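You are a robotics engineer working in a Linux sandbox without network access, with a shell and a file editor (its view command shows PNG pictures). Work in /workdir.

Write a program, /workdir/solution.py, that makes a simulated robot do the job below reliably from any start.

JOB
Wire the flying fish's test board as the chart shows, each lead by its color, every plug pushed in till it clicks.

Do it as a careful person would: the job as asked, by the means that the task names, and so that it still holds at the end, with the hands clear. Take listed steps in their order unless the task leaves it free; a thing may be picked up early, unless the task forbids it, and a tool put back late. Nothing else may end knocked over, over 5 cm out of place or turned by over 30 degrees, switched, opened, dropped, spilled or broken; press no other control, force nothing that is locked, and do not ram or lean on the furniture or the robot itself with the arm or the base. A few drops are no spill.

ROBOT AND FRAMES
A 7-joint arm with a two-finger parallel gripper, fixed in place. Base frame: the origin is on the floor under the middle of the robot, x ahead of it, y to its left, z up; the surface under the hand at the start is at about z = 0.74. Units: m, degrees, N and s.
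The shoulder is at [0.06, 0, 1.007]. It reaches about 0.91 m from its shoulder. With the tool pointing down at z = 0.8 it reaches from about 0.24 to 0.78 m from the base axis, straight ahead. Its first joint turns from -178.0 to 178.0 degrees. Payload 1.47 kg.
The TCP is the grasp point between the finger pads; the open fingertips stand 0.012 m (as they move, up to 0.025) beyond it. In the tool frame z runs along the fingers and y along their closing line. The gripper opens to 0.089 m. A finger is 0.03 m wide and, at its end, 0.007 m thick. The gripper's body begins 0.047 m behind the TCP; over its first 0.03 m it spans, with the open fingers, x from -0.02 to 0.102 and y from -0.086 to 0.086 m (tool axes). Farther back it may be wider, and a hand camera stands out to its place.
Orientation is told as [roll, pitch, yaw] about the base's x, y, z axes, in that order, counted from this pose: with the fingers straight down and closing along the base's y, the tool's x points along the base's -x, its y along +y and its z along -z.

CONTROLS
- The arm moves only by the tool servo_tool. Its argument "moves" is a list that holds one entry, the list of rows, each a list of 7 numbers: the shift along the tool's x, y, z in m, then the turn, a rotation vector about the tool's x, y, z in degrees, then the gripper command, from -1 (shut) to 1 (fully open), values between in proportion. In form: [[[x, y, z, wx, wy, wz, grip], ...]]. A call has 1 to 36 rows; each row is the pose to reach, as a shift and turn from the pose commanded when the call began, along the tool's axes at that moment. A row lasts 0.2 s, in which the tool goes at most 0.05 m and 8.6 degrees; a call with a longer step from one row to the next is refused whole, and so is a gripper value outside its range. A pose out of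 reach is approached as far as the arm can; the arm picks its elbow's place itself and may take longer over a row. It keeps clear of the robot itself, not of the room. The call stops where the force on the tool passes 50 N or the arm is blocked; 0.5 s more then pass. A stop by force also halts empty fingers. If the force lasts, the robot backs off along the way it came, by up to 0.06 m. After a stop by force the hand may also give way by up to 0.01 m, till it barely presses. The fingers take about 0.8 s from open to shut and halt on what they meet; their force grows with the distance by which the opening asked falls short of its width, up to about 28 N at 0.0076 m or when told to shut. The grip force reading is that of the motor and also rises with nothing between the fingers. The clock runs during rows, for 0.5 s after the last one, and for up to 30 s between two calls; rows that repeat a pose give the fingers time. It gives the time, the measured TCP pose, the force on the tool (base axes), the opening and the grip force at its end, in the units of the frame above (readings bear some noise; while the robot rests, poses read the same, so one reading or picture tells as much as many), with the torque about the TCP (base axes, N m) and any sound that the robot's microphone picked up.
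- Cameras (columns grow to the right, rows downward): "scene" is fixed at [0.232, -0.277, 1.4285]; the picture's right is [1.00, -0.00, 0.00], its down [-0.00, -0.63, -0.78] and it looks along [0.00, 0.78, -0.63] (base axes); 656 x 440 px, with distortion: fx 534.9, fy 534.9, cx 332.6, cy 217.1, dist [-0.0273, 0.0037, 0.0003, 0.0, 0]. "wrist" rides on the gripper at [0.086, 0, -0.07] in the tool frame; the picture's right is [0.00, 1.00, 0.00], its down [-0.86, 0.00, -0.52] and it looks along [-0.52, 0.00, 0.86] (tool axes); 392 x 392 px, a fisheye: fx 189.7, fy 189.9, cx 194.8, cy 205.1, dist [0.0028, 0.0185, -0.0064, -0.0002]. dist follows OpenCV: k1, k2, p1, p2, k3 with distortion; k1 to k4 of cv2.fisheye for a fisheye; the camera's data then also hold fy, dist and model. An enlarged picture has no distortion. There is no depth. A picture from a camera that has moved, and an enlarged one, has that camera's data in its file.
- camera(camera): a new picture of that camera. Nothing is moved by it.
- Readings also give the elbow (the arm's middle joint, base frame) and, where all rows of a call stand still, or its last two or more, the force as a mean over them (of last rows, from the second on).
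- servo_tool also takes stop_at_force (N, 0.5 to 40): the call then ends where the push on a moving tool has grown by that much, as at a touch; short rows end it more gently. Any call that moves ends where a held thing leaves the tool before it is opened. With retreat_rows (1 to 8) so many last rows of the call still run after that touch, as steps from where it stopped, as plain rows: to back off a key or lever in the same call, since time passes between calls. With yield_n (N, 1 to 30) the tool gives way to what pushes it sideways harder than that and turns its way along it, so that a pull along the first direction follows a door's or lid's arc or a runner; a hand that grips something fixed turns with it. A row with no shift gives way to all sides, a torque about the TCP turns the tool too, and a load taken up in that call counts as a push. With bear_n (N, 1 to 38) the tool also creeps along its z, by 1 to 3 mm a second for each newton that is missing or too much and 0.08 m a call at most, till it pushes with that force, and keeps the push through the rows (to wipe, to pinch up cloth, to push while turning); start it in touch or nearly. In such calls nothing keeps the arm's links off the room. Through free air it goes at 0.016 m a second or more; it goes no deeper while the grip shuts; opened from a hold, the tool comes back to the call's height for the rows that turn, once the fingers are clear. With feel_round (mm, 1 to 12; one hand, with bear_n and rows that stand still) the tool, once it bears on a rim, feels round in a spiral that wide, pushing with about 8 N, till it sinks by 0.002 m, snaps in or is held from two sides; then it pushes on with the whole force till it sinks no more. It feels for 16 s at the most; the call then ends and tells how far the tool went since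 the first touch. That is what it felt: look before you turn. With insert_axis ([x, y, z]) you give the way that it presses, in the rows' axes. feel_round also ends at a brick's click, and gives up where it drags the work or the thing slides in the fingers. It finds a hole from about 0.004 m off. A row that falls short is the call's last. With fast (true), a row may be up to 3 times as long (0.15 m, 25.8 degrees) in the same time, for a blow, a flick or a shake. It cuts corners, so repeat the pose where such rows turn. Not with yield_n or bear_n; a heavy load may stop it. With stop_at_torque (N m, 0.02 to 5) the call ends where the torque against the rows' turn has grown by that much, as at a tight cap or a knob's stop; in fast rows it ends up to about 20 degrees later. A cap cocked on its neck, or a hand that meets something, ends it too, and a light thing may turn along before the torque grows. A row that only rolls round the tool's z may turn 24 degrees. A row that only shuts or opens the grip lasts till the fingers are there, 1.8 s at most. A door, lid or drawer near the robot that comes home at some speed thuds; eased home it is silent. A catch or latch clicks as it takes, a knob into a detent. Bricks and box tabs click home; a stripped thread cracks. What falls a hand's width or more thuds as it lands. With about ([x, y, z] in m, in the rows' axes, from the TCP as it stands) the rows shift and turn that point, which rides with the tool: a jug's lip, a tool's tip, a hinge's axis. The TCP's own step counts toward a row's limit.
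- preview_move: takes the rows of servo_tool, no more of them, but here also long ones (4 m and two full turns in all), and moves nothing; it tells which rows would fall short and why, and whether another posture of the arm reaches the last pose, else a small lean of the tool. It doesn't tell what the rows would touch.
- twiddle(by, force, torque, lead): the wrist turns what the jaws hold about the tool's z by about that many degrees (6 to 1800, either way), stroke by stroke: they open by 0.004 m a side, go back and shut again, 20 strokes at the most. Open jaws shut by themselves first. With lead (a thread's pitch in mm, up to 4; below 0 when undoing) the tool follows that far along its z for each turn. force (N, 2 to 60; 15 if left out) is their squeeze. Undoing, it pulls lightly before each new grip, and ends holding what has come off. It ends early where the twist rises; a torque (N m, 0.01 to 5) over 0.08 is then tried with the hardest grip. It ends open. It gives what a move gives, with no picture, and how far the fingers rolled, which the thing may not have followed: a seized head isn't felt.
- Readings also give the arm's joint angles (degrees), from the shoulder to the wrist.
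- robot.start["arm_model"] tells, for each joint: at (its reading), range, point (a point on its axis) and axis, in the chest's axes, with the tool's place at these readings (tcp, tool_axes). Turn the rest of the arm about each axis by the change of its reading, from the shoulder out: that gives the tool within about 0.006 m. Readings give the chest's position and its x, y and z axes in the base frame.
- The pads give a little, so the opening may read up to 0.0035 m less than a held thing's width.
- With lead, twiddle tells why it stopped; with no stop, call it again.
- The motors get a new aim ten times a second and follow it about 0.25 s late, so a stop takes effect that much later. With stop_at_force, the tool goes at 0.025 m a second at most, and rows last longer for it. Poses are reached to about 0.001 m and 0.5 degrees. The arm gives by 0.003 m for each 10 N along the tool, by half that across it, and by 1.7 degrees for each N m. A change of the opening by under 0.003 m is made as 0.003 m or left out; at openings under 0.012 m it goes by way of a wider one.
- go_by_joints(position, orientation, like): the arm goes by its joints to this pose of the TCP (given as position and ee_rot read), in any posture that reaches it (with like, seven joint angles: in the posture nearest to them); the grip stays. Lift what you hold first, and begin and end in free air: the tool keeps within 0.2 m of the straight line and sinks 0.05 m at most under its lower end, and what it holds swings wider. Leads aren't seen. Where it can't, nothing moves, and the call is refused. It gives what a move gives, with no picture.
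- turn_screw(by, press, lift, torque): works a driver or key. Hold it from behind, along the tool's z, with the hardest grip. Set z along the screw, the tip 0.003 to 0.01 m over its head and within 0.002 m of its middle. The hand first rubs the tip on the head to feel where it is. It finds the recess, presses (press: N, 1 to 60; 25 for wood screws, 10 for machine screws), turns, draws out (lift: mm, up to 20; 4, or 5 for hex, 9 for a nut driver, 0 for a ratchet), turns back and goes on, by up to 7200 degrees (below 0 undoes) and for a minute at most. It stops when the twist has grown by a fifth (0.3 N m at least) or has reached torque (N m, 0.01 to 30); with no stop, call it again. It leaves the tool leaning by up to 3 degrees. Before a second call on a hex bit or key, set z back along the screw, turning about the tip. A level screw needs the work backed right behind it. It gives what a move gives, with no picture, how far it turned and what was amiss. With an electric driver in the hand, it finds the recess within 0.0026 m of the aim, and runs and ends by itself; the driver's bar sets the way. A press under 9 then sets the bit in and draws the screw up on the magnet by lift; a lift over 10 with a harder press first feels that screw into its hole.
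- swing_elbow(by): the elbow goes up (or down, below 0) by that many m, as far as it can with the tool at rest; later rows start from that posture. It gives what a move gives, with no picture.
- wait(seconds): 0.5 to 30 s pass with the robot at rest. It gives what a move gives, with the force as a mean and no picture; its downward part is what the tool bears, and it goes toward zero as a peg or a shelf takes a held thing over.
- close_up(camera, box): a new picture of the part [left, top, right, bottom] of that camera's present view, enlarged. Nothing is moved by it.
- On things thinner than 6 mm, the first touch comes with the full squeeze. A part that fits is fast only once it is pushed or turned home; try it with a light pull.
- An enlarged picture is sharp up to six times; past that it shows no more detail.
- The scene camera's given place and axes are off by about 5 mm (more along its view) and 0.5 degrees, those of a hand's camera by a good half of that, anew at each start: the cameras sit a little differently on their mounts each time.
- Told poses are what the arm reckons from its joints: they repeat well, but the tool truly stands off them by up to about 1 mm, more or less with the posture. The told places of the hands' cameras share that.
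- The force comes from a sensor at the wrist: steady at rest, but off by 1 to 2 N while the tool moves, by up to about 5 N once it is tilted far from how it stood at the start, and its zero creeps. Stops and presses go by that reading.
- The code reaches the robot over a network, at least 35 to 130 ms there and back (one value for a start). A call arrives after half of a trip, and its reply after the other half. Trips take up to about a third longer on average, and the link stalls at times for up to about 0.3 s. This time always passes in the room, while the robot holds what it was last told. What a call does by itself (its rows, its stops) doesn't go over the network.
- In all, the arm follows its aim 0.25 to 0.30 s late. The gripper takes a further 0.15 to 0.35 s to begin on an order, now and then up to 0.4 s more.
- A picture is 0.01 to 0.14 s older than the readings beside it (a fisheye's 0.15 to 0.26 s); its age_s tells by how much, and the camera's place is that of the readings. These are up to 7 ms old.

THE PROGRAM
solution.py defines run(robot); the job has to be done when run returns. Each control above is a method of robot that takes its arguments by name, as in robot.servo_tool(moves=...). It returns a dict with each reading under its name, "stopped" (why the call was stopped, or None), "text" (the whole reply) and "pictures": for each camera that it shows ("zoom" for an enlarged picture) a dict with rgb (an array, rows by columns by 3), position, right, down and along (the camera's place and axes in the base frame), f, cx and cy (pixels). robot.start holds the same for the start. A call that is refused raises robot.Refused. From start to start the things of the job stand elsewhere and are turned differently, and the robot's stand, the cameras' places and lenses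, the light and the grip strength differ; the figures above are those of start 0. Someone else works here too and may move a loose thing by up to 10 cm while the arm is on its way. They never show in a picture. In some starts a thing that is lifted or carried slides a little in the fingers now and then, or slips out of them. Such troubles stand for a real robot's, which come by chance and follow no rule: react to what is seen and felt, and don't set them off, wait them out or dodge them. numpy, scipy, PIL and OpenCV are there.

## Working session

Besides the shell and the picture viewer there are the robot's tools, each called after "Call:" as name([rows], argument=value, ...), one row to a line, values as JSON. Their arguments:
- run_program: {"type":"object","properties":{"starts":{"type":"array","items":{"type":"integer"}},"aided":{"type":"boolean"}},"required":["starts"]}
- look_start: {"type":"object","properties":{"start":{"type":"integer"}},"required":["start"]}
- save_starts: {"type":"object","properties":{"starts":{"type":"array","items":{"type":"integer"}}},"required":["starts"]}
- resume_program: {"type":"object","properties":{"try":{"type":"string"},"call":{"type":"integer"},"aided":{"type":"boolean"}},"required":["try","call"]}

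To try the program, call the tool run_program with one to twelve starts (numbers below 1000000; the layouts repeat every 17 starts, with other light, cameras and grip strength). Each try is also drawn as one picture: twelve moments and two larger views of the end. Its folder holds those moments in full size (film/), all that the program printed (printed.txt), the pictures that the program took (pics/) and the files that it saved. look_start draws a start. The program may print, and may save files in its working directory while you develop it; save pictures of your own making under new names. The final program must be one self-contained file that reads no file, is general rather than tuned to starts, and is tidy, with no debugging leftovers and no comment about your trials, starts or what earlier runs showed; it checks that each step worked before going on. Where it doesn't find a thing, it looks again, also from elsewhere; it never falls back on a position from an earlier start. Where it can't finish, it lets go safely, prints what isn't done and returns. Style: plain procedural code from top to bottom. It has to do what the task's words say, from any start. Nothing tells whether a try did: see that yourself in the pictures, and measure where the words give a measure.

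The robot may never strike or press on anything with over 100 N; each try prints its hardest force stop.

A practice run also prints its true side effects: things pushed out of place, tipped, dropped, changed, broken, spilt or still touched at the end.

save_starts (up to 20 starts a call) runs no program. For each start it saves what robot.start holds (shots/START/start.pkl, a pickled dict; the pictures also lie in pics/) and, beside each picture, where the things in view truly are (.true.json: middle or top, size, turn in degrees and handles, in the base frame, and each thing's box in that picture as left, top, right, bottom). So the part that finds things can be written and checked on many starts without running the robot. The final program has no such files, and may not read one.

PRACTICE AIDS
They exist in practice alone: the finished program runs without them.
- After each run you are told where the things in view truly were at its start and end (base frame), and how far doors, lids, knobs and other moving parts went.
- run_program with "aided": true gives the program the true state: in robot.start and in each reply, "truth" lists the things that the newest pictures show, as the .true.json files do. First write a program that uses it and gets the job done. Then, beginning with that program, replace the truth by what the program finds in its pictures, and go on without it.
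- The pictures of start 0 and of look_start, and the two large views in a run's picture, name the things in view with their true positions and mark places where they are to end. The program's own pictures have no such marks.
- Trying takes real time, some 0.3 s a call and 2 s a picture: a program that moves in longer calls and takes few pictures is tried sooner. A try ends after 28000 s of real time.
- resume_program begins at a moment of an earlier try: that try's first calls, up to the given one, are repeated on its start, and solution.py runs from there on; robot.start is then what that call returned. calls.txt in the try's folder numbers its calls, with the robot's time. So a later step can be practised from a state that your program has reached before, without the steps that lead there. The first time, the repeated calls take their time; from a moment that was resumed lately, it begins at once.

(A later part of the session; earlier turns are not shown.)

```bash
cd /workdir; d=$(ls -d runs/* | tail -1); grep -v option $d/log.txt | cut -c1-260
```

```text
    3 c3   board {origin:[0.4113 0.4412 0.740], angle:-45.4} 0.796
    9 c5   table 0.739
   35 c25  calibrated {origin:[0.4108 0.4447 0.739], angle:-45.1} [0.0014 0.0007 0.0057 -0.0058 0.0060 -0.0007] 45 10
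   35 c25  checkpoint
   47 c33  survey
   47 c33  TAKE green LAMP
   57 c37     fit green [0.2627 -0.0963 0.0065] [0.4270 -0.904 -0.0096] score 1.441 1.000 0.1342 err [-0.0003 0.0004 -0.0000] tilt 90
   57 c37     plan {cost:0.0000, yaw:-244.7, lean:[0 0 0], opening:0.0220, ahead:0.0000}
   63 c40     down [0.0003 0.0002 0.0006] short 0.0006 True [0.0000 0.2000 0.1000]
   64 c41     width 0.0125 [-0.2000 0.3000 0.0000]
   73 c45     in hand [0.0187 0.0014 0.0224] tip 0.1470 1.000 0.1375 err [-0.0026 -0.0017 -0.0027] tilt 90
   95 c48     push LAMP t 17.5 nose [0.0009 -0.0057 -0.0015] None [-8.8 -5.2 -9.2] [-5.3 -5.5 -0.5000] [2.6 -1.900 -134.9] None
   96 c49     carry stopped stopped in row 2: the force on the tool changed by as much as was asked; the commanded pose now lies on the row's line, as far along as the tool got [-3.6 -1.500 -0.800] 0.0125
   96 c49     put down at 0.3487 -0.0950
   97 c50     carry stopped stopped in row 1: the force on the tool changed by as much as was asked; the commanded pose now lies on the row's line, as far along as the tool got [-2.4 -0.900 -1.300] 0.0125
   98 c51     carry stopped stopped in row 1: the force on the tool changed by as much as was asked; the commanded pose now lies on the row's line, as far along as the tool got [-0.900 -0.2000 -0.6000] 0.0125
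  102 c54     FAILED
  102 c54  checkpoint
  113 c62  survey
  113 c62  TAKE blue RECEIVER 2
  122 c66     fit blue [0.1726 -0.1341 0.0065] [0.868 -0.4969 -0.0081] score 1.394 1.000 0.1292 err [-0.0002 -0.0004 -0.0001] tilt 90
  122 c66     plan {cost:0.0000, yaw:-209.8, lean:[0 0 0], opening:0.0220, ahead:0.0000}
  128 c69     down [0.0002 -0.0006 0.0006] short 0.0006 True [-0.3000 -0.2000 0.2000]
  129 c70     width 0.0125 [-0.1000 0.1000 0.1000]
  137 c73     in hand [0.0142 0.0008 0.0236] tip 4.0 1.000 0.1292 err [-0.0065 -0.0007 -0.0051] tilt 90
  137 c73     put down at 0.1553 -0.0950
  148 c78     FAILED
  148 c78  checkpoint
  160 c87  survey
  160 c87  TAKE blue RECEIVER 2
  170 c91     fit blue [0.1711 -0.0813 0.0055] [0.999 -0.0233 -0.0224] score 1.422 1.000 0.1340 err [0.0001 -0.0005 -0.0009] tilt 90
  170 c91     plan {cost:0.0000, yaw:-181.3, lean:[0 0 0], opening:0.0220, ahead:0.0000}
  176 c94     down [-0.0001 0.0004 0.0007] short 0.0007 True [-0.2000 -0.3000 0.1000]
  178 c95     width 0.0125 [-0.1000 -0.4000 -0.3000]
  184 c98     in hand [0.0162 0.0005 0.0229] tip 3.7 1.000 0.1256 err [-0.0055 -0.0011 -0.0042] tilt 90
  184 c98     put down at -0.0104 -0.1400
  197 c103    FAILED
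  197 c103 checkpoint
  209 c112 survey
  209 c112 TAKE blue RECEIVER 2
  219 c116    fit blue [-0.0096 -0.1188 0.0058] [0.6478 0.762 -0.0116] score 1.384 1.000 0.1255 err [-0.0003 -0.0014 -0.0008] tilt 90
  219 c116    plan {cost:0.0000, yaw:-130.4, lean:[0 0 0], opening:0.0220, ahead:0.0000}
  225 c119    down [0.0003 0.0000 0.0004] short 0.0004 True [-0.1000 -0.5000 0.2000]
  226 c120    width 0.0125 [-0.2000 -0.5000 -0.2000]
  234 c123    in hand [0.0201 0.0011 0.0198] tip 2.5 1.000 0.0470 err [-0.0016 -0.0009 -0.0013] tilt 90
  246 c126    push RECEIVER 2 t 7.4 nose [0.0001 -0.0046 0.0008] None [-0.5000 -0.5000 -0.700] [-9.6 -8.9 1.680] [-1.100 -10.1 -134.5] stopped in row 5: it sank and bears again, or is held from two sides; the commanded pose is now the measured one
  247 c127    carry stopped stopped in row 2: the force on the tool changed by as much as was asked; the commanded pose now lies on the row's line, as far along as the tool got [-3.4 -3.2 1.800] 0.0125
  247 c127    put down at 0.1548 -0.0950
  248 c128    carry stopped stopped in row 2: the force on the tool changed by as much as was asked; the commanded pose now lies on the row's line, as far along as the tool got [-0.6000 -0.2000 -1.500] 0.0125
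  249 c129    carry stopped stopped in row 1: the force on the tool changed by as much as was asked; the commanded pose now lies on the row's line, as far along as the tool got [-0.1000 0.800 -2.5] 0.0125
  253 c132    FAILED
  253 c132 checkpoint
  266 c140 survey
  266 c140 TAKE black SWITCH OUT
  276 c144    fit black [-0.0572 -0.0893 0.0059] [-0.756 0.6545 0.0272] score 1.145 0.4909 0.2505 err [-0.0021 -0.0004 -0.0011] tilt 90
  276 c144    plan None
  276 c144    FAILED
  276 c144 checkpoint
  289 c152 survey
  289 c152 TAKE red BATTERY
  300 c156    fit red [-0.0497 -0.1750 0.0080] [0.4507 -0.893 -0.0122] score 1.451 1.000 0.1359 err [-0.0000 -0.0005 0.0015] tilt 90
  300 c156    plan {cost:0.0000, yaw:-243.2, lean:[0 0 0], opening:0.0220, ahead:0.0000}
  307 c159    down [0.0006 -0.0001 -0.0004] short 0.0006 True [-0.4000 -0.3000 -0.2000]
  308 c160    width 0.0125 [-0.5000 0.1000 -0.5000]
  318 c164    in hand [0.0190 0.0009 0.0223] tip -0.6309 1.000 0.0389 err [-0.0017 -0.0012 -0.0031] tilt 90
  327 c167    push BATTERY t 4.0 nose [0.0000 -0.0016 -0.0019] snap [-2.7 -2.9 1.000] [-7.7 -8.2 0.910] [0.6000 -3.5 -135.2] stopped in row 5: it sank and bears again, or is held from two sides; the commanded pose is now the measured one
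  330 c169 checkpoint
  341 c177 survey
  341 c177 TAKE red SWITCH IN
  352 c181    fit red [-0.0662 -0.2217 0.0060] [0.6627 -0.749 -0.0078] score 1.404 1.000 0.1365 err [-0.0004 0.0002 -0.0006] tilt 90
  352 c181    plan {cost:0.0000, yaw:-228.5, lean:[0 0 0], opening:0.0220, ahead:0.0000}
  358 c184    down [-0.0004 0.0002 0.0007] short 0.0007 True [-0.5000 -0.2000 -0.4000]
  360 c185    width 0.0125 [-0.5000 -0.3000 -0.2000]
  369 c188    in hand [0.0207 0.0013 0.0199] tip 1.920 1.000 0.0402 err [-0.0010 -0.0015 -0.0011] tilt 90
  377 c191    push SWITCH IN t 4.2 nose [0.0005 -0.0012 0.0006] snap [-1.600 -1.100 -1.000] [-8.0 -8.3 2.3] [0.4000 -6.5 -135.2] stopped in row 5: it sank and bears again, or is held from two sides; the commanded pose is now the measured one
  380 c193 checkpoint
  391 c201 survey
  391 c201 TAKE black RECEIVER PWR
  400 c205    fit black [-0.0608 -0.0336 0.0019] [-0.739 0.6727 -0.0350] score 1.053 0.4232 0.2478 err [-0.0019 -0.0013 -0.0043] tilt 90
  400 c205    plan None
  400 c205    FAILED
  400 c205 checkpoint
  414 c213 survey
  414 c213 TAKE yellow RECEIVER 1
  423 c217    fit yellow [0.2699 -0.1944 0.0059] [-0.4330 0.901 -0.0091] score 1.453 1.000 0.1603 err [-0.0020 -0.0012 -0.0007] tilt 90
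  423 c217    plan {cost:0.0000, yaw:-64.3, lean:[0 0 0], opening:0.0220, ahead:0.0000}
  429 c220    down [0.0005 0.0009 0.0004] short 0.0004 True [-0.6000 -0.4000 -0.4000]
  430 c221    width 0.0125 [-0.5000 -0.3000 -0.5000]
  446 c225    in hand [0.0232 0.0012 0.0189] tip 2.4 1.000 0.0386 err [0.0000 -0.0017 -0.0002] tilt 90
  454 c228    push RECEIVER 1 t 4.2 nose [0.0002 0.0007 0.0006] snap [-1.100 -0.1000 -1.000] [-8.3 -8.0 2.6] [-0.2000 -6.0 -134.8] stopped in row 5: it sank and bears again, or is held from two sides; the commanded pose is now the measured one
  457 c230 checkpoint
  470 c238 survey
  470 c238 TAKE yellow POD
  478 c242    fit yellow [0.3187 -0.1241 0.0052] [0.931 -0.3631 -0.0320] score 1.464 1.000 0.1977 err [0.0002 -0.0004 -0.0010] tilt 90
  478 c242    plan {cost:2.8, yaw:-201.3, lean:[0 0 0], opening:0.0195, ahead:0.0000}
  485 c245    down [0.0002 0.0004 0.0007] short 0.0007 True [-1.100 0.2000 -0.1000]
  486 c246    width 0.0125 [-0.900 0.1000 -0.4000]
  493 c249    in hand [0.0192 0.0010 0.0222] tip -1.045 1.000 0.0466 err [-0.0024 -0.0018 -0.0026] tilt 90
  501 c252    push POD t 3.9 nose [0.0001 -0.0008 -0.0020] snap [-1.600 -0.3000 -0.4000] [-8.9 -6.4 2.0] [-1.000 -2.2 -134.8] stopped in row 5: it sank and bears again, or is held from two sides; the commanded pose is now the measured one
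  504 c254 checkpoint
  515 c262 survey
  515 c262 TAKE black SWITCH OUT
  523 c266    fit black [-0.0575 -0.0886 0.0040] [-0.741 0.6712 -0.0335] score 1.076 0.4254 0.2285 err [-0.0017 -0.0008 -0.0023] tilt 90
  523 c266    plan None
  523 c266    FAILED
  523 c266 checkpoint
  535 c274 survey
  535 c274 TAKE blue TAIL
  544 c278    fit blue [0.1889 -0.1588 0.0068] [0.818 -0.5751 -0.0107] score 1.444 1.000 0.1281 err [0.0003 0.0001 0.0003] tilt 90
  544 c278    plan {cost:0.0000, yaw:-215.1, lean:[0 0 0], opening:0.0220, ahead:0.0000}
  550 c281    down [0.0003 -0.0004 0.0006] short 0.0006 True [-0.700 -0.4000 0.1000]
  551 c282    width 0.0125 [-1.000 -0.2000 -0.1000]
  558 c285    in hand [0.0184 0.0008 0.0204] tip 2.8 1.000 0.0891 err [-0.0019 -0.0009 -0.0023] tilt 90
  574 c288    push TAIL t 11.5 nose [0.0001 -0.0058 0.0013] None [-1.100 -1.000 -1.000] [-8.2 -7.5 0.840] [-1.200 -11.0 -134.7] stopped in row 5: it sank and bears again, or is held from two sides; the commanded pose is now the measured one
  576 c289    carry stopped stopped in row 2: the force on the tool changed by as much as was asked; the commanded pose now lies on the row's line, as far along as the tool got [-3.7 -3.6 1.100] 0.0125
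  576 c289    put down at 0.1546 -0.0950
  577 c290    carry stopped stopped in row 2: the force on the tool changed by as much as was asked; the commanded pose now lies on the row's line, as far along as the tool got [-2.8 -2.3 1.000] 0.0125
  578 c291    carry stopped stopped in row 1: the force on the tool changed by as much as was asked; the commanded pose now lies on the row's line, as far along as the tool got [-2.2 -2.5 -0.800] 0.0125
  582 c294    FAILED
  582 c294 checkpoint
  592 c302 survey
  592 c302 TAKE black RECEIVER PWR
  601 c306    fit black [-0.0606 -0.0343 0.0041] [-0.742 0.6704 -0.0198] score 1.033 0.4173 0.2319 err [-0.0022 -0.0007 -0.0024] tilt 90
  601 c306    plan None
  601 c306    FAILED
  601 c306 checkpoint
  613 c314 survey
  613 c314 TAKE black SWITCH OUT
  622 c318    fit black [-0.0571 -0.0883 0.0039] [-0.737 0.6744 -0.0364] score 1.098 0.4400 0.2100 err [-0.0020 -0.0011 -0.0023] tilt 90
  622 c318    plan None
  622 c318    FAILED
  622 c318 checkpoint
  634 c326 survey
  634 c326 TAKE black RECEIVER PWR
  642 c330    fit black [-0.0607 -0.0346 0.0043] [-0.745 0.6672 -0.0123] score 0.972 0.2976 0.2553 err [-0.0021 -0.0004 -0.0023] tilt 90
  642 c330    plan None
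  642 c330    FAILED
  642 c330 checkpoint
  655 c338 survey
  655 c338 TAKE black SWITCH OUT
  664 c342    fit black [-0.0574 -0.0885 0.0045] [-0.742 0.6696 -0.0211] score 1.020 0.4229 0.2284 err [-0.0018 -0.0009 -0.0020] tilt 90
  664 c342    plan None
  664 c342    FAILED
  664 c342 checkpoint
```

```bash
cd /workdir && ls -la . src tmp runs | head -150 && cat build.sh
```

```text
.:
total 100
drwxr-xr-x  9 agent agent  4096 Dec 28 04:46 .
drwxr-xr-x 22 root  root   4096 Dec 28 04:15 ..
drwxr-xr-x  2 agent agent  4096 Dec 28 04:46 __pycache__
-rwxr-xr-x  1 agent agent   392 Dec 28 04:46 build.sh
-rw-r--r--  1 agent agent   732 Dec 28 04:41 exp.py
-rw-r--r--  1 agent agent  1919 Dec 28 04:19 lib0.py
-rw-r--r--  1 agent agent   589 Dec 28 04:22 mont.py
drwxr-xr-x  2 agent agent  4096 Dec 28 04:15 pics
drwxr-xr-x 13 agent agent  4096 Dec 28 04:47 runs
drwxr-xr-x 39 agent agent  4096 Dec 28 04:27 shots
-rw-r--r--  1 agent agent 46941 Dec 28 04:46 solution.py
drwxr-xr-x  2 agent agent  4096 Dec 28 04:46 src
drwxr-xr-x  3 agent agent  4096 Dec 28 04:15 start0
drwxr-xr-x  2 agent agent  4096 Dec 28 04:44 tmp

runs:
total 52
drwxr-xr-x 13 agent agent 4096 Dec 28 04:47 .
drwxr-xr-x  9 agent agent 4096 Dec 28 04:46 ..
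drwxr-xr-x  3 agent agent 4096 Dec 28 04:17 002_start1
drwxr-xr-x  4 agent agent 4096 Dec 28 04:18 003_start0
drwxr-xr-x  4 agent agent 4096 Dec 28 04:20 004_start0
drwxr-xr-x  4 agent agent 4096 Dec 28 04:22 005_start0
drwxr-xr-x  4 agent agent 4096 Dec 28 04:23 006_start0
drwxr-xr-x  4 agent agent 4096 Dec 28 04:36 008_start17
drwxr-xr-x  4 agent agent 4096 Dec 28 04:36 008_start18
drwxr-xr-x  4 agent agent 4096 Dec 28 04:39 009_start17
drwxr-xr-x  4 agent agent 4096 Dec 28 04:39 009_start19
drwxr-xr-x  4 agent agent 4096 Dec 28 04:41 010_start0
drwxr-xr-x  4 agent agent 4096 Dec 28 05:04 011_start1

src:
total 68
drwxr-xr-x 2 agent agent 4096 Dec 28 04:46 .
drwxr-xr-x 9 agent agent 4096 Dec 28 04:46 ..
-rw-r--r-- 1 agent agent 3215 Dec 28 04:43 a_base.py
-rw-r--r-- 1 agent agent 3179 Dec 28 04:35 b_rough.py
-rw-r--r-- 1 agent agent 3389 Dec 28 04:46 c_arm.py
-rw-r--r-- 1 agent agent 2476 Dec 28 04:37 d_cal.py
-rw-r--r-- 1 agent agent 8029 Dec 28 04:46 e_see.py
-rw-r--r-- 1 agent agent 6865 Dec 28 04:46 f_look.py
-rw-r--r-- 1 agent agent 8312 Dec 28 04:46 g_pick.py
-rw-r--r-- 1 agent agent 5137 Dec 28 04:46 h_plug.py
-rw-r--r-- 1 agent agent 4010 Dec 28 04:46 i_run.py
-rw-r--r-- 1 agent agent 2315 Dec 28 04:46 z_debug.py

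tmp:
total 9536
drwxr-xr-x 2 agent agent    4096 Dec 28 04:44 .
drwxr-xr-x 9 agent agent    4096 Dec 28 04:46 ..
-rw-r--r-- 1 agent agent  544488 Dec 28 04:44 a.png
-rw-r--r-- 1 agent agent 1988482 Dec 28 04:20 b.png
-rw-r--r-- 1 agent agent     509 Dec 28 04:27 c.py
-rw-r--r-- 1 agent agent    8108 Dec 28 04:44 e_dbg.py
-rw-r--r-- 1 agent agent    1056 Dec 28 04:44 load.py
-rw-r--r-- 1 agent agent     589 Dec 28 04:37 mont.py
-rw-r--r-- 1 agent agent 2541531 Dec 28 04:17 sc0.png
-rw-r--r-- 1 agent agent 2536789 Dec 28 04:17 sc1.png
-rw-r--r-- 1 agent agent 2074734 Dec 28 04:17 sc2.png
-rw-r--r-- 1 agent agent    1032 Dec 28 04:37 t2.py
-rw-r--r-- 1 agent agent     383 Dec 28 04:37 t3.py
-rw-r--r-- 1 agent agent    1461 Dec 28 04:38 t4.py
-rw-r--r-- 1 agent agent     953 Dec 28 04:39 t5.py
-rw-r--r-- 1 agent agent     557 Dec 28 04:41 t6.py
-rw-r--r-- 1 agent agent     732 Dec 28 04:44 t7.py
-rw-r--r-- 1 agent agent     995 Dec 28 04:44 t8.py
-rw-r--r-- 1 agent agent    1554 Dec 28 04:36 t_cal.py
-rw-r--r-- 1 agent agent     443 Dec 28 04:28 t_rough.py
-rw-r--r-- 1 agent agent    2683 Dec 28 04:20 tri.py
#!/bin/bash
# build.sh [checkpoint.pkl] : development build;  build.sh final : without the debug lines
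cd /workdir
if [ "$1" = final ]; then cat src/[a-y]_*.py | grep -v '#D$' > solution.py
else cat src/[a-z]_*.py > solution.py
python3 -c "
import sys
print('RESUME =', repr(open(sys.argv[1],'rb').read()) if len(sys.argv)>1 else None)" $1 >> solution.py
fi
python3 -m py_compile solution.py
```

```bash
cd /workdir && cat src/a_base.py src/b_rough.py src/c_arm.py src/d_cal.py
```

```text
import cv2
import numpy as np
from scipy import ndimage
from scipy.optimize import least_squares, minimize
from scipy.spatial.transform import Rotation

# The board, in its own frame: s runs along it from the PWR socket, d is the depth behind the front faces, h the
# height over the table.
SOCKETS = {"BATTERY": -0.195, "SWITCH IN": -0.121, "SWITCH OUT": -0.079, "RECEIVER PWR": 0.0, "RECEIVER 1": 0.04,
           "RECEIVER 2": 0.08, "RECEIVER 3": 0.12, "TAIL": 0.2, "POD": 0.275, "LAMP": 0.35}
SOCKET_HEIGHT = 0.0335
MODULE_HEIGHT, MODULE_DEPTH = 0.062, 0.058
# Each module: its span in s, and its log brightness and blueness against the table.
MODULES = [(-0.222, -0.167, -0.75, 0.9), (-0.14, -0.06, -0.65, 0.05), (-0.023, 0.143, -1.4, 0.0),
           (0.173, 0.227, 0.1, 0.0), (0.248, 0.302, 0.1, 0.0), (0.323, 0.377, 0.1, 0.0)]
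BASE_SPAN, BASE_FRONT, BASE_HEIGHT = (-0.25, 0.405), -0.01, 0.012
UP = np.array([0.0, 0.0, 1.0])


def heading(angle):
    """The level unit vector at this angle (degrees)."""
    return np.array([np.cos(np.radians(angle)), np.sin(np.radians(angle)), 0.0])


def wrap(angle):
    return (angle + 180.0) % 360.0 - 180.0


def project(pic, points):
    """Pixels of base frame points; points behind the camera land outside the picture."""
    rel = np.atleast_2d(points) - pic["position"]
    x, y, z = rel @ pic["right"], rel @ pic["down"], rel @ pic["along"]
    if pic.get("model") == "fisheye":
        radius = np.maximum(np.hypot(x, y), 1e-9)
        theta = np.arctan2(radius, z)
        scale = theta * (1 + sum(k * theta ** (2 * i + 2) for i, k in enumerate(pic["dist"]))) / radius
        scale = np.where(theta < 1.05, scale, 1e4)
    else:
        scale = 1 / np.maximum(z, 1e-4)
        if "dist" in pic:
            r2 = np.minimum((x * x + y * y) * scale ** 2, 2.0)
            scale = scale * (1 + pic["dist"][0] * r2 + pic["dist"][1] * r2 * r2)
    return np.stack([pic["cx"] + pic["f"] * x * scale, pic["cy"] + pic.get("fy", pic["f"]) * y * scale], -1)


def sample(pic, points, image=None):
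    """The picture's values at base frame points (any leading shape), NaN where it doesn't show them."""
    image = pic["rgb"] if image is None else image
    grid = points.reshape(-1, points.shape[-2], 3) if points.ndim > 1 else points.reshape(1, 1, 3)
    uv = np.clip(project(pic, grid.reshape(-1, 3)), -10, 1e4).astype(np.float32).reshape(*grid.shape[:2], 2)
    out = cv2.remap(image.astype(np.float32), uv[..., 0], uv[..., 1], cv2.INTER_LINEAR,
                    borderMode=cv2.BORDER_CONSTANT, borderValue=(np.nan,) * 4)
    return out.reshape(points.shape[:-1] + image.shape[2:])


def plane(origin, across, downward, columns, rows):
    """A grid of points: rows by columns by 3."""
    return origin + np.arange(columns)[None, :, None] * across + np.arange(rows)[:, None, None] * downward


def board_point(board, s, d, h):
    s, d, h = (np.asarray(v, float)[..., None] for v in (s, d, h))
    return board["origin"] + s * heading(board["angle"]) + d * heading(board["angle"] + 90) + h * UP


def board_coords(board, point):
    rel = np.asarray(point) - board["origin"]
    return rel @ heading(board["angle"]), rel @ heading(board["angle"] + 90), rel @ UP


def board_pattern():
    """Sample places on and around the board (s, d, h) with the brightness and blueness expected there."""
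    rows = []
    for left, right, bright, blue in MODULES:
        for s in np.linspace(left + 0.008, right - 0.008, int((right - left) / 0.018) + 1):
            rows += [(s, d, MODULE_HEIGHT, bright, blue) for d in (0.012, 0.046)]
            rows.append((s, 0.0, 0.022, bright, blue))
    for s in np.arange(-0.24, 0.4, 0.03):
        rows += [(s, BASE_FRONT + 0.002, BASE_HEIGHT, -0.4, -0.7), (s, -0.03, 0.0, 0.0, 0.0)]
    for s in (BASE_SPAN[0] - 0.03, BASE_SPAN[1] + 0.03):
        rows += [(s, d, 0.0, 0.0, 0.0) for d in (-0.02, 0.0, 0.02)]
    return np.array(rows)


def board_features(pic):
    logs = np.log(cv2.GaussianBlur(pic["rgb"].astype(np.float32), (0, 0), 1.0) + 5)
    return np.dstack([logs.mean(2), logs[..., 2] - logs[..., 0]])


def find_board(pic, table, near=None):
    """The board's rough pose in one picture (anywhere, or near an earlier find), and its likeness (0 to 1)."""
    feature, pattern = board_features(pic), board_pattern()
    wanted = pattern[:, 3:] - pattern[:, 3:].mean(0)
    wanted = (wanted / np.sqrt((wanted ** 2).sum(0))).astype(np.float32)
    if near is None:
        middle, cell, reach, angles = np.zeros(2), 0.0125, 68, np.arange(-180, 180, 4)
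    else:
        middle, cell, reach, angles = near["origin"][:2], 0.004, 12, near["angle"] + np.arange(-4, 5)
    size, margin = 2 * reach + 1, int(0.46 / cell)
    corner, full = middle - (reach + margin) * cell, size + 2 * margin
    maps = {h: sample(pic, plane(np.append(corner, table + h), cell * heading(0), cell * heading(90), full, full),
                      feature) for h in set(pattern[:, 2])}
    for values in maps.values():
        values[np.isnan(values[..., 0])] = np.median(feature, (0, 1))
    best = (-1.0, 0.0, 0.0, 0.0)
    for angle in angles:
        offsets = board_point({"origin": np.zeros(3), "angle": angle}, *pattern[:, :3].T)
        cells = np.round(offsets[:, :2] / cell).astype(int) + margin
        stack = np.array([maps[h][j:j + size, i:i + size] for (i, j), h in zip(cells, pattern[:, 2])])
        stack -= stack.mean(0)
        score = (np.einsum("njic,nc->jic", stack, wanted) / np.sqrt((stack * stack).sum(0) + 1.0)).mean(2)
        j, i = np.unravel_index(score.argmax(), score.shape)
        best = max(best, (score[j, i], middle[0] + (i - reach) * cell, middle[1] + (j - reach) * cell, angle))

    def mismatch(x):
        points = board_point({"origin": np.array([x[0], x[1], table]), "angle": x[2]}, *pattern[:, :3].T)
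        values = sample(pic, points, feature)
        if np.isnan(values[:, 0]).mean() > 0.5:
            return 0.0
        values = np.nan_to_num(values - np.nanmean(values, 0))
        return -((values * wanted).sum(0) / np.sqrt((values ** 2).sum(0) + 1.0)).mean()

    start = np.array(best[1:])
    simplex = np.vstack([start, start + np.diag([cell / 2, cell / 2, 1.0])])
    fit = minimize(mismatch, start, method="Nelder-Mead", options={"initial_simplex": simplex, "maxiter": 150})
    return {"origin": np.array([fit.x[0], fit.x[1], table]), "angle": fit.x[2]}, -fit.fun


FINGERS_DOWN = np.diag([-1.0, 1.0, -1.0])
SHOULDER = np.array([0.06, 0.0, 1.007])
FULL_OPENING = 0.089
CAMERA_PLACE = np.array([0.086, 0.0, -0.07])
TIP = 0.0255        # how far the nearly shut fingertips stand beyond the TCP


def tool_axes(reading):
    return Rotation.from_euler("xyz", reading["ee_rot"], degrees=True).as_matrix() @ FINGERS_DOWN


def upright(yaw, lean=(0.0, 0.0, 0.0)):
    """Tool axes with the fingers down at this yaw, then leant by a rotation vector (degrees) in these axes."""
    return (Rotation.from_euler("z", yaw, degrees=True).as_matrix() @ FINGERS_DOWN
            @ Rotation.from_rotvec(lean, degrees=True).as_matrix())


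def bearing(point):
    return np.degrees(np.arctan2(point[1] - SHOULDER[1], point[0] - SHOULDER[0]))


def wrist_yaw(reading):
    """The tool's yaw, counted on through the wrist's whole range rather than wrapped."""
    middle = bearing(reading["position"]) - 180 - reading["joint angles"][6]
    return middle + wrap(reading["ee_rot"][2] - middle)


def yaw_in_range(yaw, point, spare=12.0):
    """The yaw nearest to this one (or a full turn from it) that the wrist reaches at this place."""
    middle = bearing(point) - 180
    return middle + float(np.clip(wrap(yaw - middle), spare - 180, 180 - spare))


def servo(robot, state, rows, **options):
    grip = -1.0 if state["opening"] <= 0 else 2 * state["opening"] / FULL_OPENING - 1
    state["now"] = robot.servo_tool(moves=[[[float(v) for v in row] + [grip] for row in rows]], **options)
    return state["now"]


def set_opening(robot, state, opening):
    state["opening"] = opening
    return servo(robot, state, [[0.0] * 6])


def move(robot, state, target, yaw, lean=(0.0, 0.0, 0.0), speed=0.2, turn=40.0, **options):
    """Takes the TCP straight to the target, in as many calls as it needs; gives the last reply."""
    for _ in range(40):
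        now = state["now"]
        axes, start = tool_axes(now), wrist_yaw(now)
        shift = axes.T @ (np.asarray(target) - now["position"])
        leaning = Rotation.from_matrix(upright(start).T @ axes).as_rotvec(degrees=True)
        angle = np.hypot(yaw - start, np.linalg.norm(lean - leaning))
        count = int(np.ceil(max(np.linalg.norm(shift) / (0.2 * speed), angle / (0.2 * turn), 1)))
        rows = []
        for part in np.arange(1, min(count, 20) + 1) / count:
            pose = upright(start + part * (yaw - start), leaning + part * (lean - leaning))
            rows.append([*(part * shift), *Rotation.from_matrix(axes.T @ pose).as_rotvec(degrees=True)])
        reply = servo(robot, state, rows + rows[-1:] * (count <= 20), **options)
        stuck = np.linalg.norm(np.subtract(reply["position"], now["position"])) < 0.002 and abs(wrist_yaw(reply) - start) < 2
        if count <= 20 or reply["stopped"] or stuck:
            break
    return state["now"]


def camera_over(point, yaw):
    """Where the TCP stands when the wrist camera is at this point."""
    return point - upright(yaw) @ CAMERA_PLACE


def corrected(pic, error):
    """The picture with its camera's place and axes put right by the mounting error (shift, rotation vector)."""
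    axes = np.column_stack([pic["right"], pic["down"], pic["along"]])
    right, down, along = (axes @ Rotation.from_rotvec(error[3:]).as_matrix()).T
    return dict(pic, position=pic["position"] + axes @ error[:3], right=right, down=down, along=along)


def find_ring(pic, board, s, reach):
    """The pixel of the socket's middle, looked for within reach of its expected place, or None."""
    cell, half = 0.0004, 28
    span = half + int(reach / cell)
    across, downward = cell * heading(board["angle"]), -cell * UP
    corner = board_point(board, s, 0.0, SOCKET_HEIGHT) - span * (across + downward)
    face = sample(pic, plane(corner, across, downward, 2 * span + 1, 2 * span + 1)).mean(2)
    if np.isnan(face).any():
        return None
    radius = np.hypot(*np.mgrid[-half:half + 1, -half:half + 1]) * cell
    hole, ring, ground = (0.0, 1.0, 0.1) if s < MODULES[3][0] else (0.0, 0.5, 1.0)
    drawn = np.where(radius < 0.0034, hole, np.where(radius < 0.009, ring, ground)).astype(np.float32)
    score = cv2.matchTemplate(face, cv2.GaussianBlur(drawn, (0, 0), 2.0), cv2.TM_CCOEFF_NORMED)
    j, i = np.unravel_index(score.argmax(), score.shape)
    if score[j, i] < 0.85 or min(i, j) == 0 or max(i, j) == len(score) - 1:
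        return None
    di, dj = (0.5 * (a - c) / (a - 2 * b + c) for a, b, c in (score[j, i - 1:i + 2], score[j - 1:j + 2, i]))
    return project(pic, corner + (i + di + half) * across + (j + dj + half) * downward)[0]


def fit_board(pics, board):
    """The board's pose and the wrist camera's mounting error that best explain the sockets seen in these pictures.

    Also gives the names of the sockets that were seen where the fit puts them."""
    names, places = list(SOCKETS), np.array(list(SOCKETS.values()))
    table = board["origin"][2]
    x = np.r_[board["origin"][:2], board["angle"], np.zeros(6)]

    def posed(x):
        return {"origin": np.array([x[0], x[1], table]), "angle": x[2]}

    def misses(x, seen):
        return np.array([project(corrected(pic, x[3:]), board_point(posed(x), places[k], 0.0, SOCKET_HEIGHT))[0] - uv
                         for pic, k, uv in seen]).reshape(-1, 2)

    for reach in (0.016, 0.008, 0.003):
        seen = [(pic, k, find_ring(corrected(pic, x[3:]), posed(x), s, reach))
                for pic in pics for k, s in enumerate(places)]
        seen = [entry for entry in seen if entry[2] is not None]
        x = least_squares(lambda x: np.r_[misses(x, seen).ravel(), x[3:6] / 0.015, x[6:] / 0.02], x, loss="soft_l1",
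                          f_scale=0.5, x_scale=[1e-3, 1e-3, 0.1] + [1e-3] * 6).x
    fitting = [names[k] for (_, k, _), miss in zip(seen, misses(x, seen)) if np.hypot(*miss) < 1.0]
    return posed(x), x[3:], fitting
```

```bash
cd /workdir && cat src/e_see.py src/f_look.py
```

```text
# Each lead's tint against the table: log(red / green), and log(red and green / blue).
TINTS = {"red": (0.93, 0.54), "yellow": (0.14, 0.93), "blue": (-0.37, -0.71), "green": (-0.67, 0.12)}
# The plug as round parts along its axis, from the front of its body (the nose): start, radius, end, radius.
PLUG_RADIUS, PIN_LENGTH = 0.006, 0.009
PLUG_PARTS = [(0.0, PLUG_RADIUS, -0.026, PLUG_RADIUS), (-0.026, 0.0043, -0.037, 0.0028), (-0.037, 0.0017, -0.046, 0.0017)]
PIN_PART = (PIN_LENGTH, 0.0027, 0.0, 0.0027)


def tints(rgb):
    logs = np.log(rgb + 4.0)
    return logs.mean(-1), np.stack([logs[..., 0] - logs[..., 1], logs[..., :2].mean(-1) - logs[..., 2]], -1)


def outline(pic, corners, grow=0):
    """The picture's pixels that the convex hull of these points covers."""
    mask = np.zeros(pic["rgb"].shape[:2], np.uint8)
    cv2.fillConvexPoly(mask, cv2.convexHull(np.clip(project(pic, corners), -3000, 3000).round().astype(np.int32)), 1)
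    return cv2.dilate(mask, np.ones((2 * grow + 1,) * 2, np.uint8)) > 0


def box_corners(*spans):
    return np.array(np.meshgrid(*spans)).reshape(3, -1).T


def paint(pic, state, distance):
    """Adds to the picture how much each pixel looks like each lead (0 to 1), for things at about this distance."""
    per_mm = pic["f"] / distance / 1000
    bright, tint = tints(cv2.GaussianBlur(pic["rgb"].astype(np.float32), (0, 0), max(0.6, 0.25 * per_mm)))
    tint -= state["table tint"]
    strength = np.linalg.norm(tint, axis=-1)
    maps = {}
    for colour, wanted in TINTS.items():
        along = tint @ np.array(wanted) / np.dot(wanted, wanted)
        hue = along * np.linalg.norm(wanted) / (strength + 1e-6)
        maps[colour] = np.clip((along - 0.3) / 0.3, 0, 1) * np.clip((hue - 0.85) / 0.06, 0, 1)
    window = np.ones((int(32 * per_mm) | 1,) * 2, np.uint8)
    ground = cv2.morphologyEx(bright, cv2.MORPH_CLOSE, window)
    maps["black"] = np.clip((ground - bright - (0.8 if per_mm > 2 else 0.65)) / 0.3, 0, 1) * np.clip((0.36 - strength) / 0.14, 0, 1)
    base = box_corners((BASE_SPAN[0] - 0.002, BASE_SPAN[1] + 0.002), (BASE_FRONT - 0.002, 0.07), (0.0, BASE_HEIGHT))
    wood = outline(pic, board_point(state["board"], *base.T))
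    maps["yellow"][wood] *= np.clip((tint[wood][:, 1] - 0.75) / 0.15, 0, 1)
    return dict(pic, maps={colour: values.astype(np.float32) for colour, values in maps.items()})


def plug_kernel(angle):
    """Weights, a millimetre a cell, that sum a map of one colour to about 1.4 at the nose of a plug lying so."""
    rows, columns = np.mgrid[-52:53, -52:53]
    cos, sin, _ = heading(angle)
    x, y = columns * cos + rows * sin, np.abs(rows * cos - columns * sin)
    kernel = np.zeros(x.shape, np.float32)
    for back, front, inner, outer, weight in ((-25, -1, 0, 5, 1.0), (-25, -1, 8, 12, -0.8), (2, 9, 0, 6, -0.4),
                                              (-36, -27, 0, 2.5, 0.3), (-38, -30, 5.5, 8, -0.15), (-50, -39, 0, 3, 0.25)):
        part = (x >= back) & (x <= front) & (y >= inner) & (y <= outer)
        kernel[part] += weight / part.sum()
    return kernel


def find_plugs(pic, board, colour, s_span, d_span, height=PLUG_RADIUS):
    """Likely plugs of this colour lying in that part of the table, the likeliest first."""
    across, onward = 0.001 * heading(board["angle"]), 0.001 * heading(board["angle"] + 90)
    corner = board_point(board, s_span[0], d_span[0], height)
    grid = plane(corner, across, onward, round(np.ptp(s_span) * 1000), round(np.ptp(d_span) * 1000))
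    flat = np.nan_to_num(sample(pic, grid, pic["maps"][colour]))
    if cv2.blur(flat, (8, 8)).max() < 0.6:
        return []
    angles = np.arange(0, 360, 10)
    scores = np.array([cv2.filter2D(flat, -1, plug_kernel(a), borderType=cv2.BORDER_CONSTANT) for a in angles])
    best, turned, plugs = scores.max(0), scores.argmax(0), []
    rows, columns = np.mgrid[:flat.shape[0], :flat.shape[1]]
    back = np.array([heading(a) for a in angles])[turned] * 13
    middles = np.dstack([columns - back[..., 0], rows - back[..., 1]])
    while best.max() > 0.8 and len(plugs) < 5:
        j, i = np.unravel_index(best.argmax(), best.shape)
        axis = heading(board["angle"] + angles[turned[j, i]])
        plugs.append({"colour": colour, "nose": grid[j, i], "axis": axis, "score": float(best[j, i])})
        offset = middles - middles[j, i]
        along = offset @ back[j, i, :2] / 13
        best[(along > -42) & (along < 24) & ((offset ** 2).sum(-1) - along ** 2 < 81) | ((offset ** 2).sum(-1) < 110)] = 0
    return plugs


def part_distance(pic, pixels, nose, axis, part):
    """How far, in pixels, these pixels lie outside the outline of one round part of a plug."""
    side = np.cross(axis, pic["position"] - nose)
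    side /= np.linalg.norm(side)
    turns = np.linspace(0, 2 * np.pi, 24, endpoint=False)[:, None]
    circle = np.cos(turns) * side + np.sin(turns) * np.cross(axis, side)
    rims = project(pic, np.vstack([nose + part[0] * axis + part[1] * circle, nose + part[2] * axis + part[3] * circle]))
    edges = rims[[24, 36]] - rims[[0, 12]]
    directions = np.arctan2(*edges.T[::-1])
    directions = np.r_[directions[0] + turns[::2, 0], directions[1] + turns[6::12, 0], directions[0] + turns[1::2, 0]]
    normals = np.stack([np.cos(directions), np.sin(directions)]).astype(np.float32)
    return (pixels @ normals - (rims @ normals).max(0)).max(1)


def plug_distance(pic, pixels, nose, axis):
    return np.min([part_distance(pic, pixels, nose, axis, part) for part in PLUG_PARTS], axis=0)


def plug_frame(axis):
    """Rows: along the plug, level to its left, and up from it."""
    side = np.cross(UP, axis) / np.linalg.norm(np.cross(UP, axis))
    return np.array([axis, side, np.cross(axis, side)])


def fit_plug(pics, plug, leeway):
    """Fits the plug's outline to the pictures. Leeway: how far it may lie off along, across and up, and turn or tip."""
    colour, frame = plug["colour"], plug_frame(plug["axis"])

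    def posed(x):
        turned = frame[0] + x[3:] @ frame[1:]
        return plug["nose"] + x[:3] @ frame, turned / np.linalg.norm(turned)

    x = np.zeros(5)
    for softness in (2.0, 1.0, 0.5):
        data = []
        for pic in pics:
            per_mm = pic["f"] / ((plug["nose"] - pic["position"]) @ pic["along"]) / 1000
            step = max(1, int(0.45 * per_mm * max(1.0, softness)))
            rows, columns = (v.ravel() for v in np.mgrid[0:pic["rgb"].shape[0]:step, 0:pic["rgb"].shape[1]:step])
            pixels = np.stack([columns, rows], 1).astype(np.float32)
            others = np.max([pic["maps"][c] for c in TINTS if c != colour], axis=0) > 0.5
            known = ~(others | pic.get("fingers", False))
            keep = known[rows, columns] & (np.abs(plug_distance(pic, pixels, *posed(x))) < (1.5 + 2 * softness) * per_mm)
            keep[keep] = part_distance(pic, pixels[keep], *posed(x), PIN_PART) > 0.7 * per_mm
            blur = 0.6 * softness * per_mm
            seen = (cv2.GaussianBlur(pic["maps"][colour] * known, (0, 0), blur)
                    / (cv2.GaussianBlur(known.astype(np.float32), (0, 0), blur) + 1e-6))
            data.append((pic, pixels[keep], seen[rows[keep], columns[keep]], 0.35 * softness * per_mm, step / per_mm))

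        def misfit(x):
            return np.concatenate([(0.5 - 0.5 * np.tanh(plug_distance(pic, pixels, *posed(x)) / (2 * edge)) - seen) * cell
                                   for pic, pixels, seen, edge, cell in data] + [0.5 * x / leeway])

        scale = np.array([1e-3, 1e-3, 1e-3, 0.05, 0.05])
        x = (least_squares(lambda y: misfit((y - 50) * scale), x / scale + 50, diff_step=1e-3, max_nfev=15).x - 50) * scale
    nose, axis = posed(x)
    inside = nose - np.linspace(0.002, 0.024, 12)[:, None] * axis
    filled = np.mean([np.nan_to_num(sample(pic, inside, pic["maps"][colour])).mean() for pic in pics])
    area = sum(len(seen) * cell ** 2 for _, _, seen, _, cell in data)
    return dict(plug, nose=nose, axis=axis, filled=filled, misfit=np.sqrt((misfit(x)[:-5] ** 2).sum() / (area + 1e-6)))


TRAVEL_HEIGHT = 0.115       # of the TCP over the table: the fingertips then clear everything on the board
STATIONS = (-0.27, -0.05, 0.17, 0.39)


def close_look(robot, state, points):
    """An enlarged, calibrated and painted wrist picture that shows these points."""
    now, mount = state["now"], state["mount"]
    axes = tool_axes(now)
    view = dict(mount, position=now["position"] + axes @ mount["position"],
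                **{name: axes @ mount[name] for name in ("right", "down", "along")})
    view = corrected(view, state["error"])
    pixels = np.clip(project(view, points), 2, np.array(mount["rgb"].shape[1::-1]) - 2)
    box = [int(v) for v in (*pixels.min(0), *np.ceil(pixels.max(0)))]
    pic = corrected(robot.close_up(camera="wrist", box=box)["pictures"]["zoom"], state["error"])
    return paint(pic, state, (np.mean(points, 0) - pic["position"]) @ pic["along"])


def travel(robot, state, target, yaw):
    """Goes to the target with an empty hand, rising clear of the board first."""
    floor = state["board"]["origin"][2] + TRAVEL_HEIGHT
    here = np.array(state["now"]["position"])
    if here[2] < floor - 0.01:
        move(robot, state, np.append(here[:2], floor), wrist_yaw(state["now"]))
    return move(robot, state, np.append(target[:2], max(target[2], floor)), yaw)


def locate_board(robot, state):
    """Finds the board roughly, measures the table's height, then calibrates on the sockets. Tells if that worked."""
    table = state["board"]["origin"][2]
    for attempt in range(5):
        if attempt:
            place = SHOULDER + 0.42 * heading(bearing(robot.start["position"]) + (0, 0, 45, -45, -90)[attempt]) + 0.12 * UP
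            move(robot, state, place, bearing(place) - (25 if attempt > 1 else 90))
        pics = [robot.camera(camera=name)["pictures"][name] for name in ("scene", "wrist")[:1 + (attempt > 0)]]
        board, likeness = max((find_board(pic, table) for pic in pics), key=lambda found: found[1])
        if likeness < (0.6 if attempt == 0 else 0.5):
            continue
        place = board_point(board, 0.075, -0.16, 0.4)
        move(robot, state, camera_over(place, bearing(place) - 25), bearing(place) - 25)
        pic = robot.camera(camera="wrist")["pictures"]["wrist"]
        state["board"], likeness = find_board(pic, table, board)
        log("board", state["board"], likeness)  #D
        if likeness < 0.6:
            continue
        front = plane(board_point(state["board"], -0.2, -0.22, 0.0), 0.005 * heading(board["angle"]),
                      0.005 * heading(board["angle"] + 90), 110, 40)
        state["table tint"] = np.nanmedian(tints(sample(pic, front))[1], (0, 1))
        feel_table(robot, state, pic)
        if calibrate(robot, state):
            return True
    return False


def feel_table(robot, state, pic):
    """Measures the table's height with a light touch at the barest of some spots in front of the board."""
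    board = state["board"]

    def unevenness(spot):
        patch = sample(pic, plane(spot - [0.03, 0.03, 0], 0.002 * heading(0), 0.002 * heading(90), 31, 31))
        return np.nan_to_num(np.ptp(np.log(patch + 4), axis=(0, 1)).max(), nan=9.0)

    spots = [board_point(board, s, d, 0.0) for s in np.arange(-0.2, 0.36, 0.03) for d in (-0.09, -0.12, -0.15, -0.18)]
    spot = min(spots, key=unevenness)
    yaw = bearing(spot) - 25
    move(robot, state, spot + (TIP + 0.03) * UP, yaw)
    reply = move(robot, state, spot + (TIP - 0.03) * UP, yaw, speed=0.015, stop_at_force=2.0)
    if reply["stopped"]:
        board["origin"][2] = reply["position"][2] - TIP
    log("table", board["origin"][2])  #D


def calibrate(robot, state):
    """Views the sockets from three sides, and fits the board's pose and the wrist camera's mounting to that."""
    board, pics = state["board"], []
    views = ([(s, -0.12, bearing(board_point(board, s, -0.04, 0.0)) - 25) for s in (-0.14, 0.06, 0.27)]
             + [(s, -0.11, board["angle"]) for s in (0.22, 0.02, -0.2)]
             + [(s, -0.11, board["angle"] - 180) for s in (-0.1, 0.12, 0.34)])
    for s, d, yaw in views:
        place = board_point(board, s, d, 0.185)
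        yaw = yaw_in_range(yaw, place)
        travel(robot, state, camera_over(place, yaw), yaw)
        pics.append(robot.camera(camera="wrist")["pictures"]["wrist"])
    state["board"], state["error"], sightings = fit_board(pics, board)
    log("calibrated", state["board"], state["error"], len(sightings), len(set(sightings)))  #D
    return len(sightings) >= 18 and len(set(sightings)) >= 8


def socket_point(state, name, depth=0.0):
    return board_point(state["board"], SOCKETS[name], depth, SOCKET_HEIGHT)


def survey(robot, state):
    """Looks down on the table along the board. Gives the loose plugs, and unlists seated ones that have come out."""
    board, found, views = state["board"], [], []
    yaw = board["angle"] - 90
    here = board_coords(board, state["now"]["position"])[0]
    for s in STATIONS[::1 if here < np.mean(STATIONS) else -1]:
        place = board_point(board, s, -0.09, 0.3)
        state["opening"] = 0.0 if state["now"]["position"][2] > board["origin"][2] + 0.1 else state["opening"]
        travel(robot, state, camera_over(place, yaw), yaw_in_range(yaw, place))
        pic = close_look(robot, state, board_point(board, [s - 0.14, s + 0.14, s, s], [-0.14, -0.14, 0.0, -0.28], 0.0))
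        views.append((s, pic))
        for colour, *sockets in CHART:
            if not all(name in state["seated"] for name in sockets):
                found += [dict(plug, pic=pic) for plug in find_plugs(pic, board, colour, (s - 0.2, s + 0.2), (-0.34, -0.006))]
    state["views"] = views
    log("survey")  #D
    for name, colour in list(state["seated"].items()):
        pic = min(views, key=lambda view: abs(view[0] - SOCKETS[name]))[1]
        body = np.array([socket_point(state, name, d) for d in np.linspace(-0.024, -0.006, 10)])
        filled = np.nan_to_num(sample(pic, body, pic["maps"][colour])).mean()
        log("   seated", name, filled) if filled < 0.9 else None  #D
        if filled < 0.35:
            del state["seated"][name]
    loose = []
    for plug in sorted(found, key=lambda plug: -plug["score"]):
        middle = plug["nose"] - 0.013 * plug["axis"]
        taken = [socket_point(state, name, -0.013) for name, colour in state["seated"].items() if colour == plug["colour"]]
        taken += [other["nose"] - 0.013 * other["axis"] for other in loose if other["colour"] == plug["colour"]]
        apart = [np.linalg.norm(np.diff(project(plug["pic"], [middle, point]), axis=0)) for point in taken]
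        per_metre = np.linalg.norm(np.diff(project(plug["pic"], [middle, middle + plug["axis"] * 0.01]), axis=0)) / 0.01
        if len(taken) < 2 and plug["score"] > 0.95 and all(gap > 0.011 * per_metre for gap in apart):
            loose.append(plug)
    return loose
```

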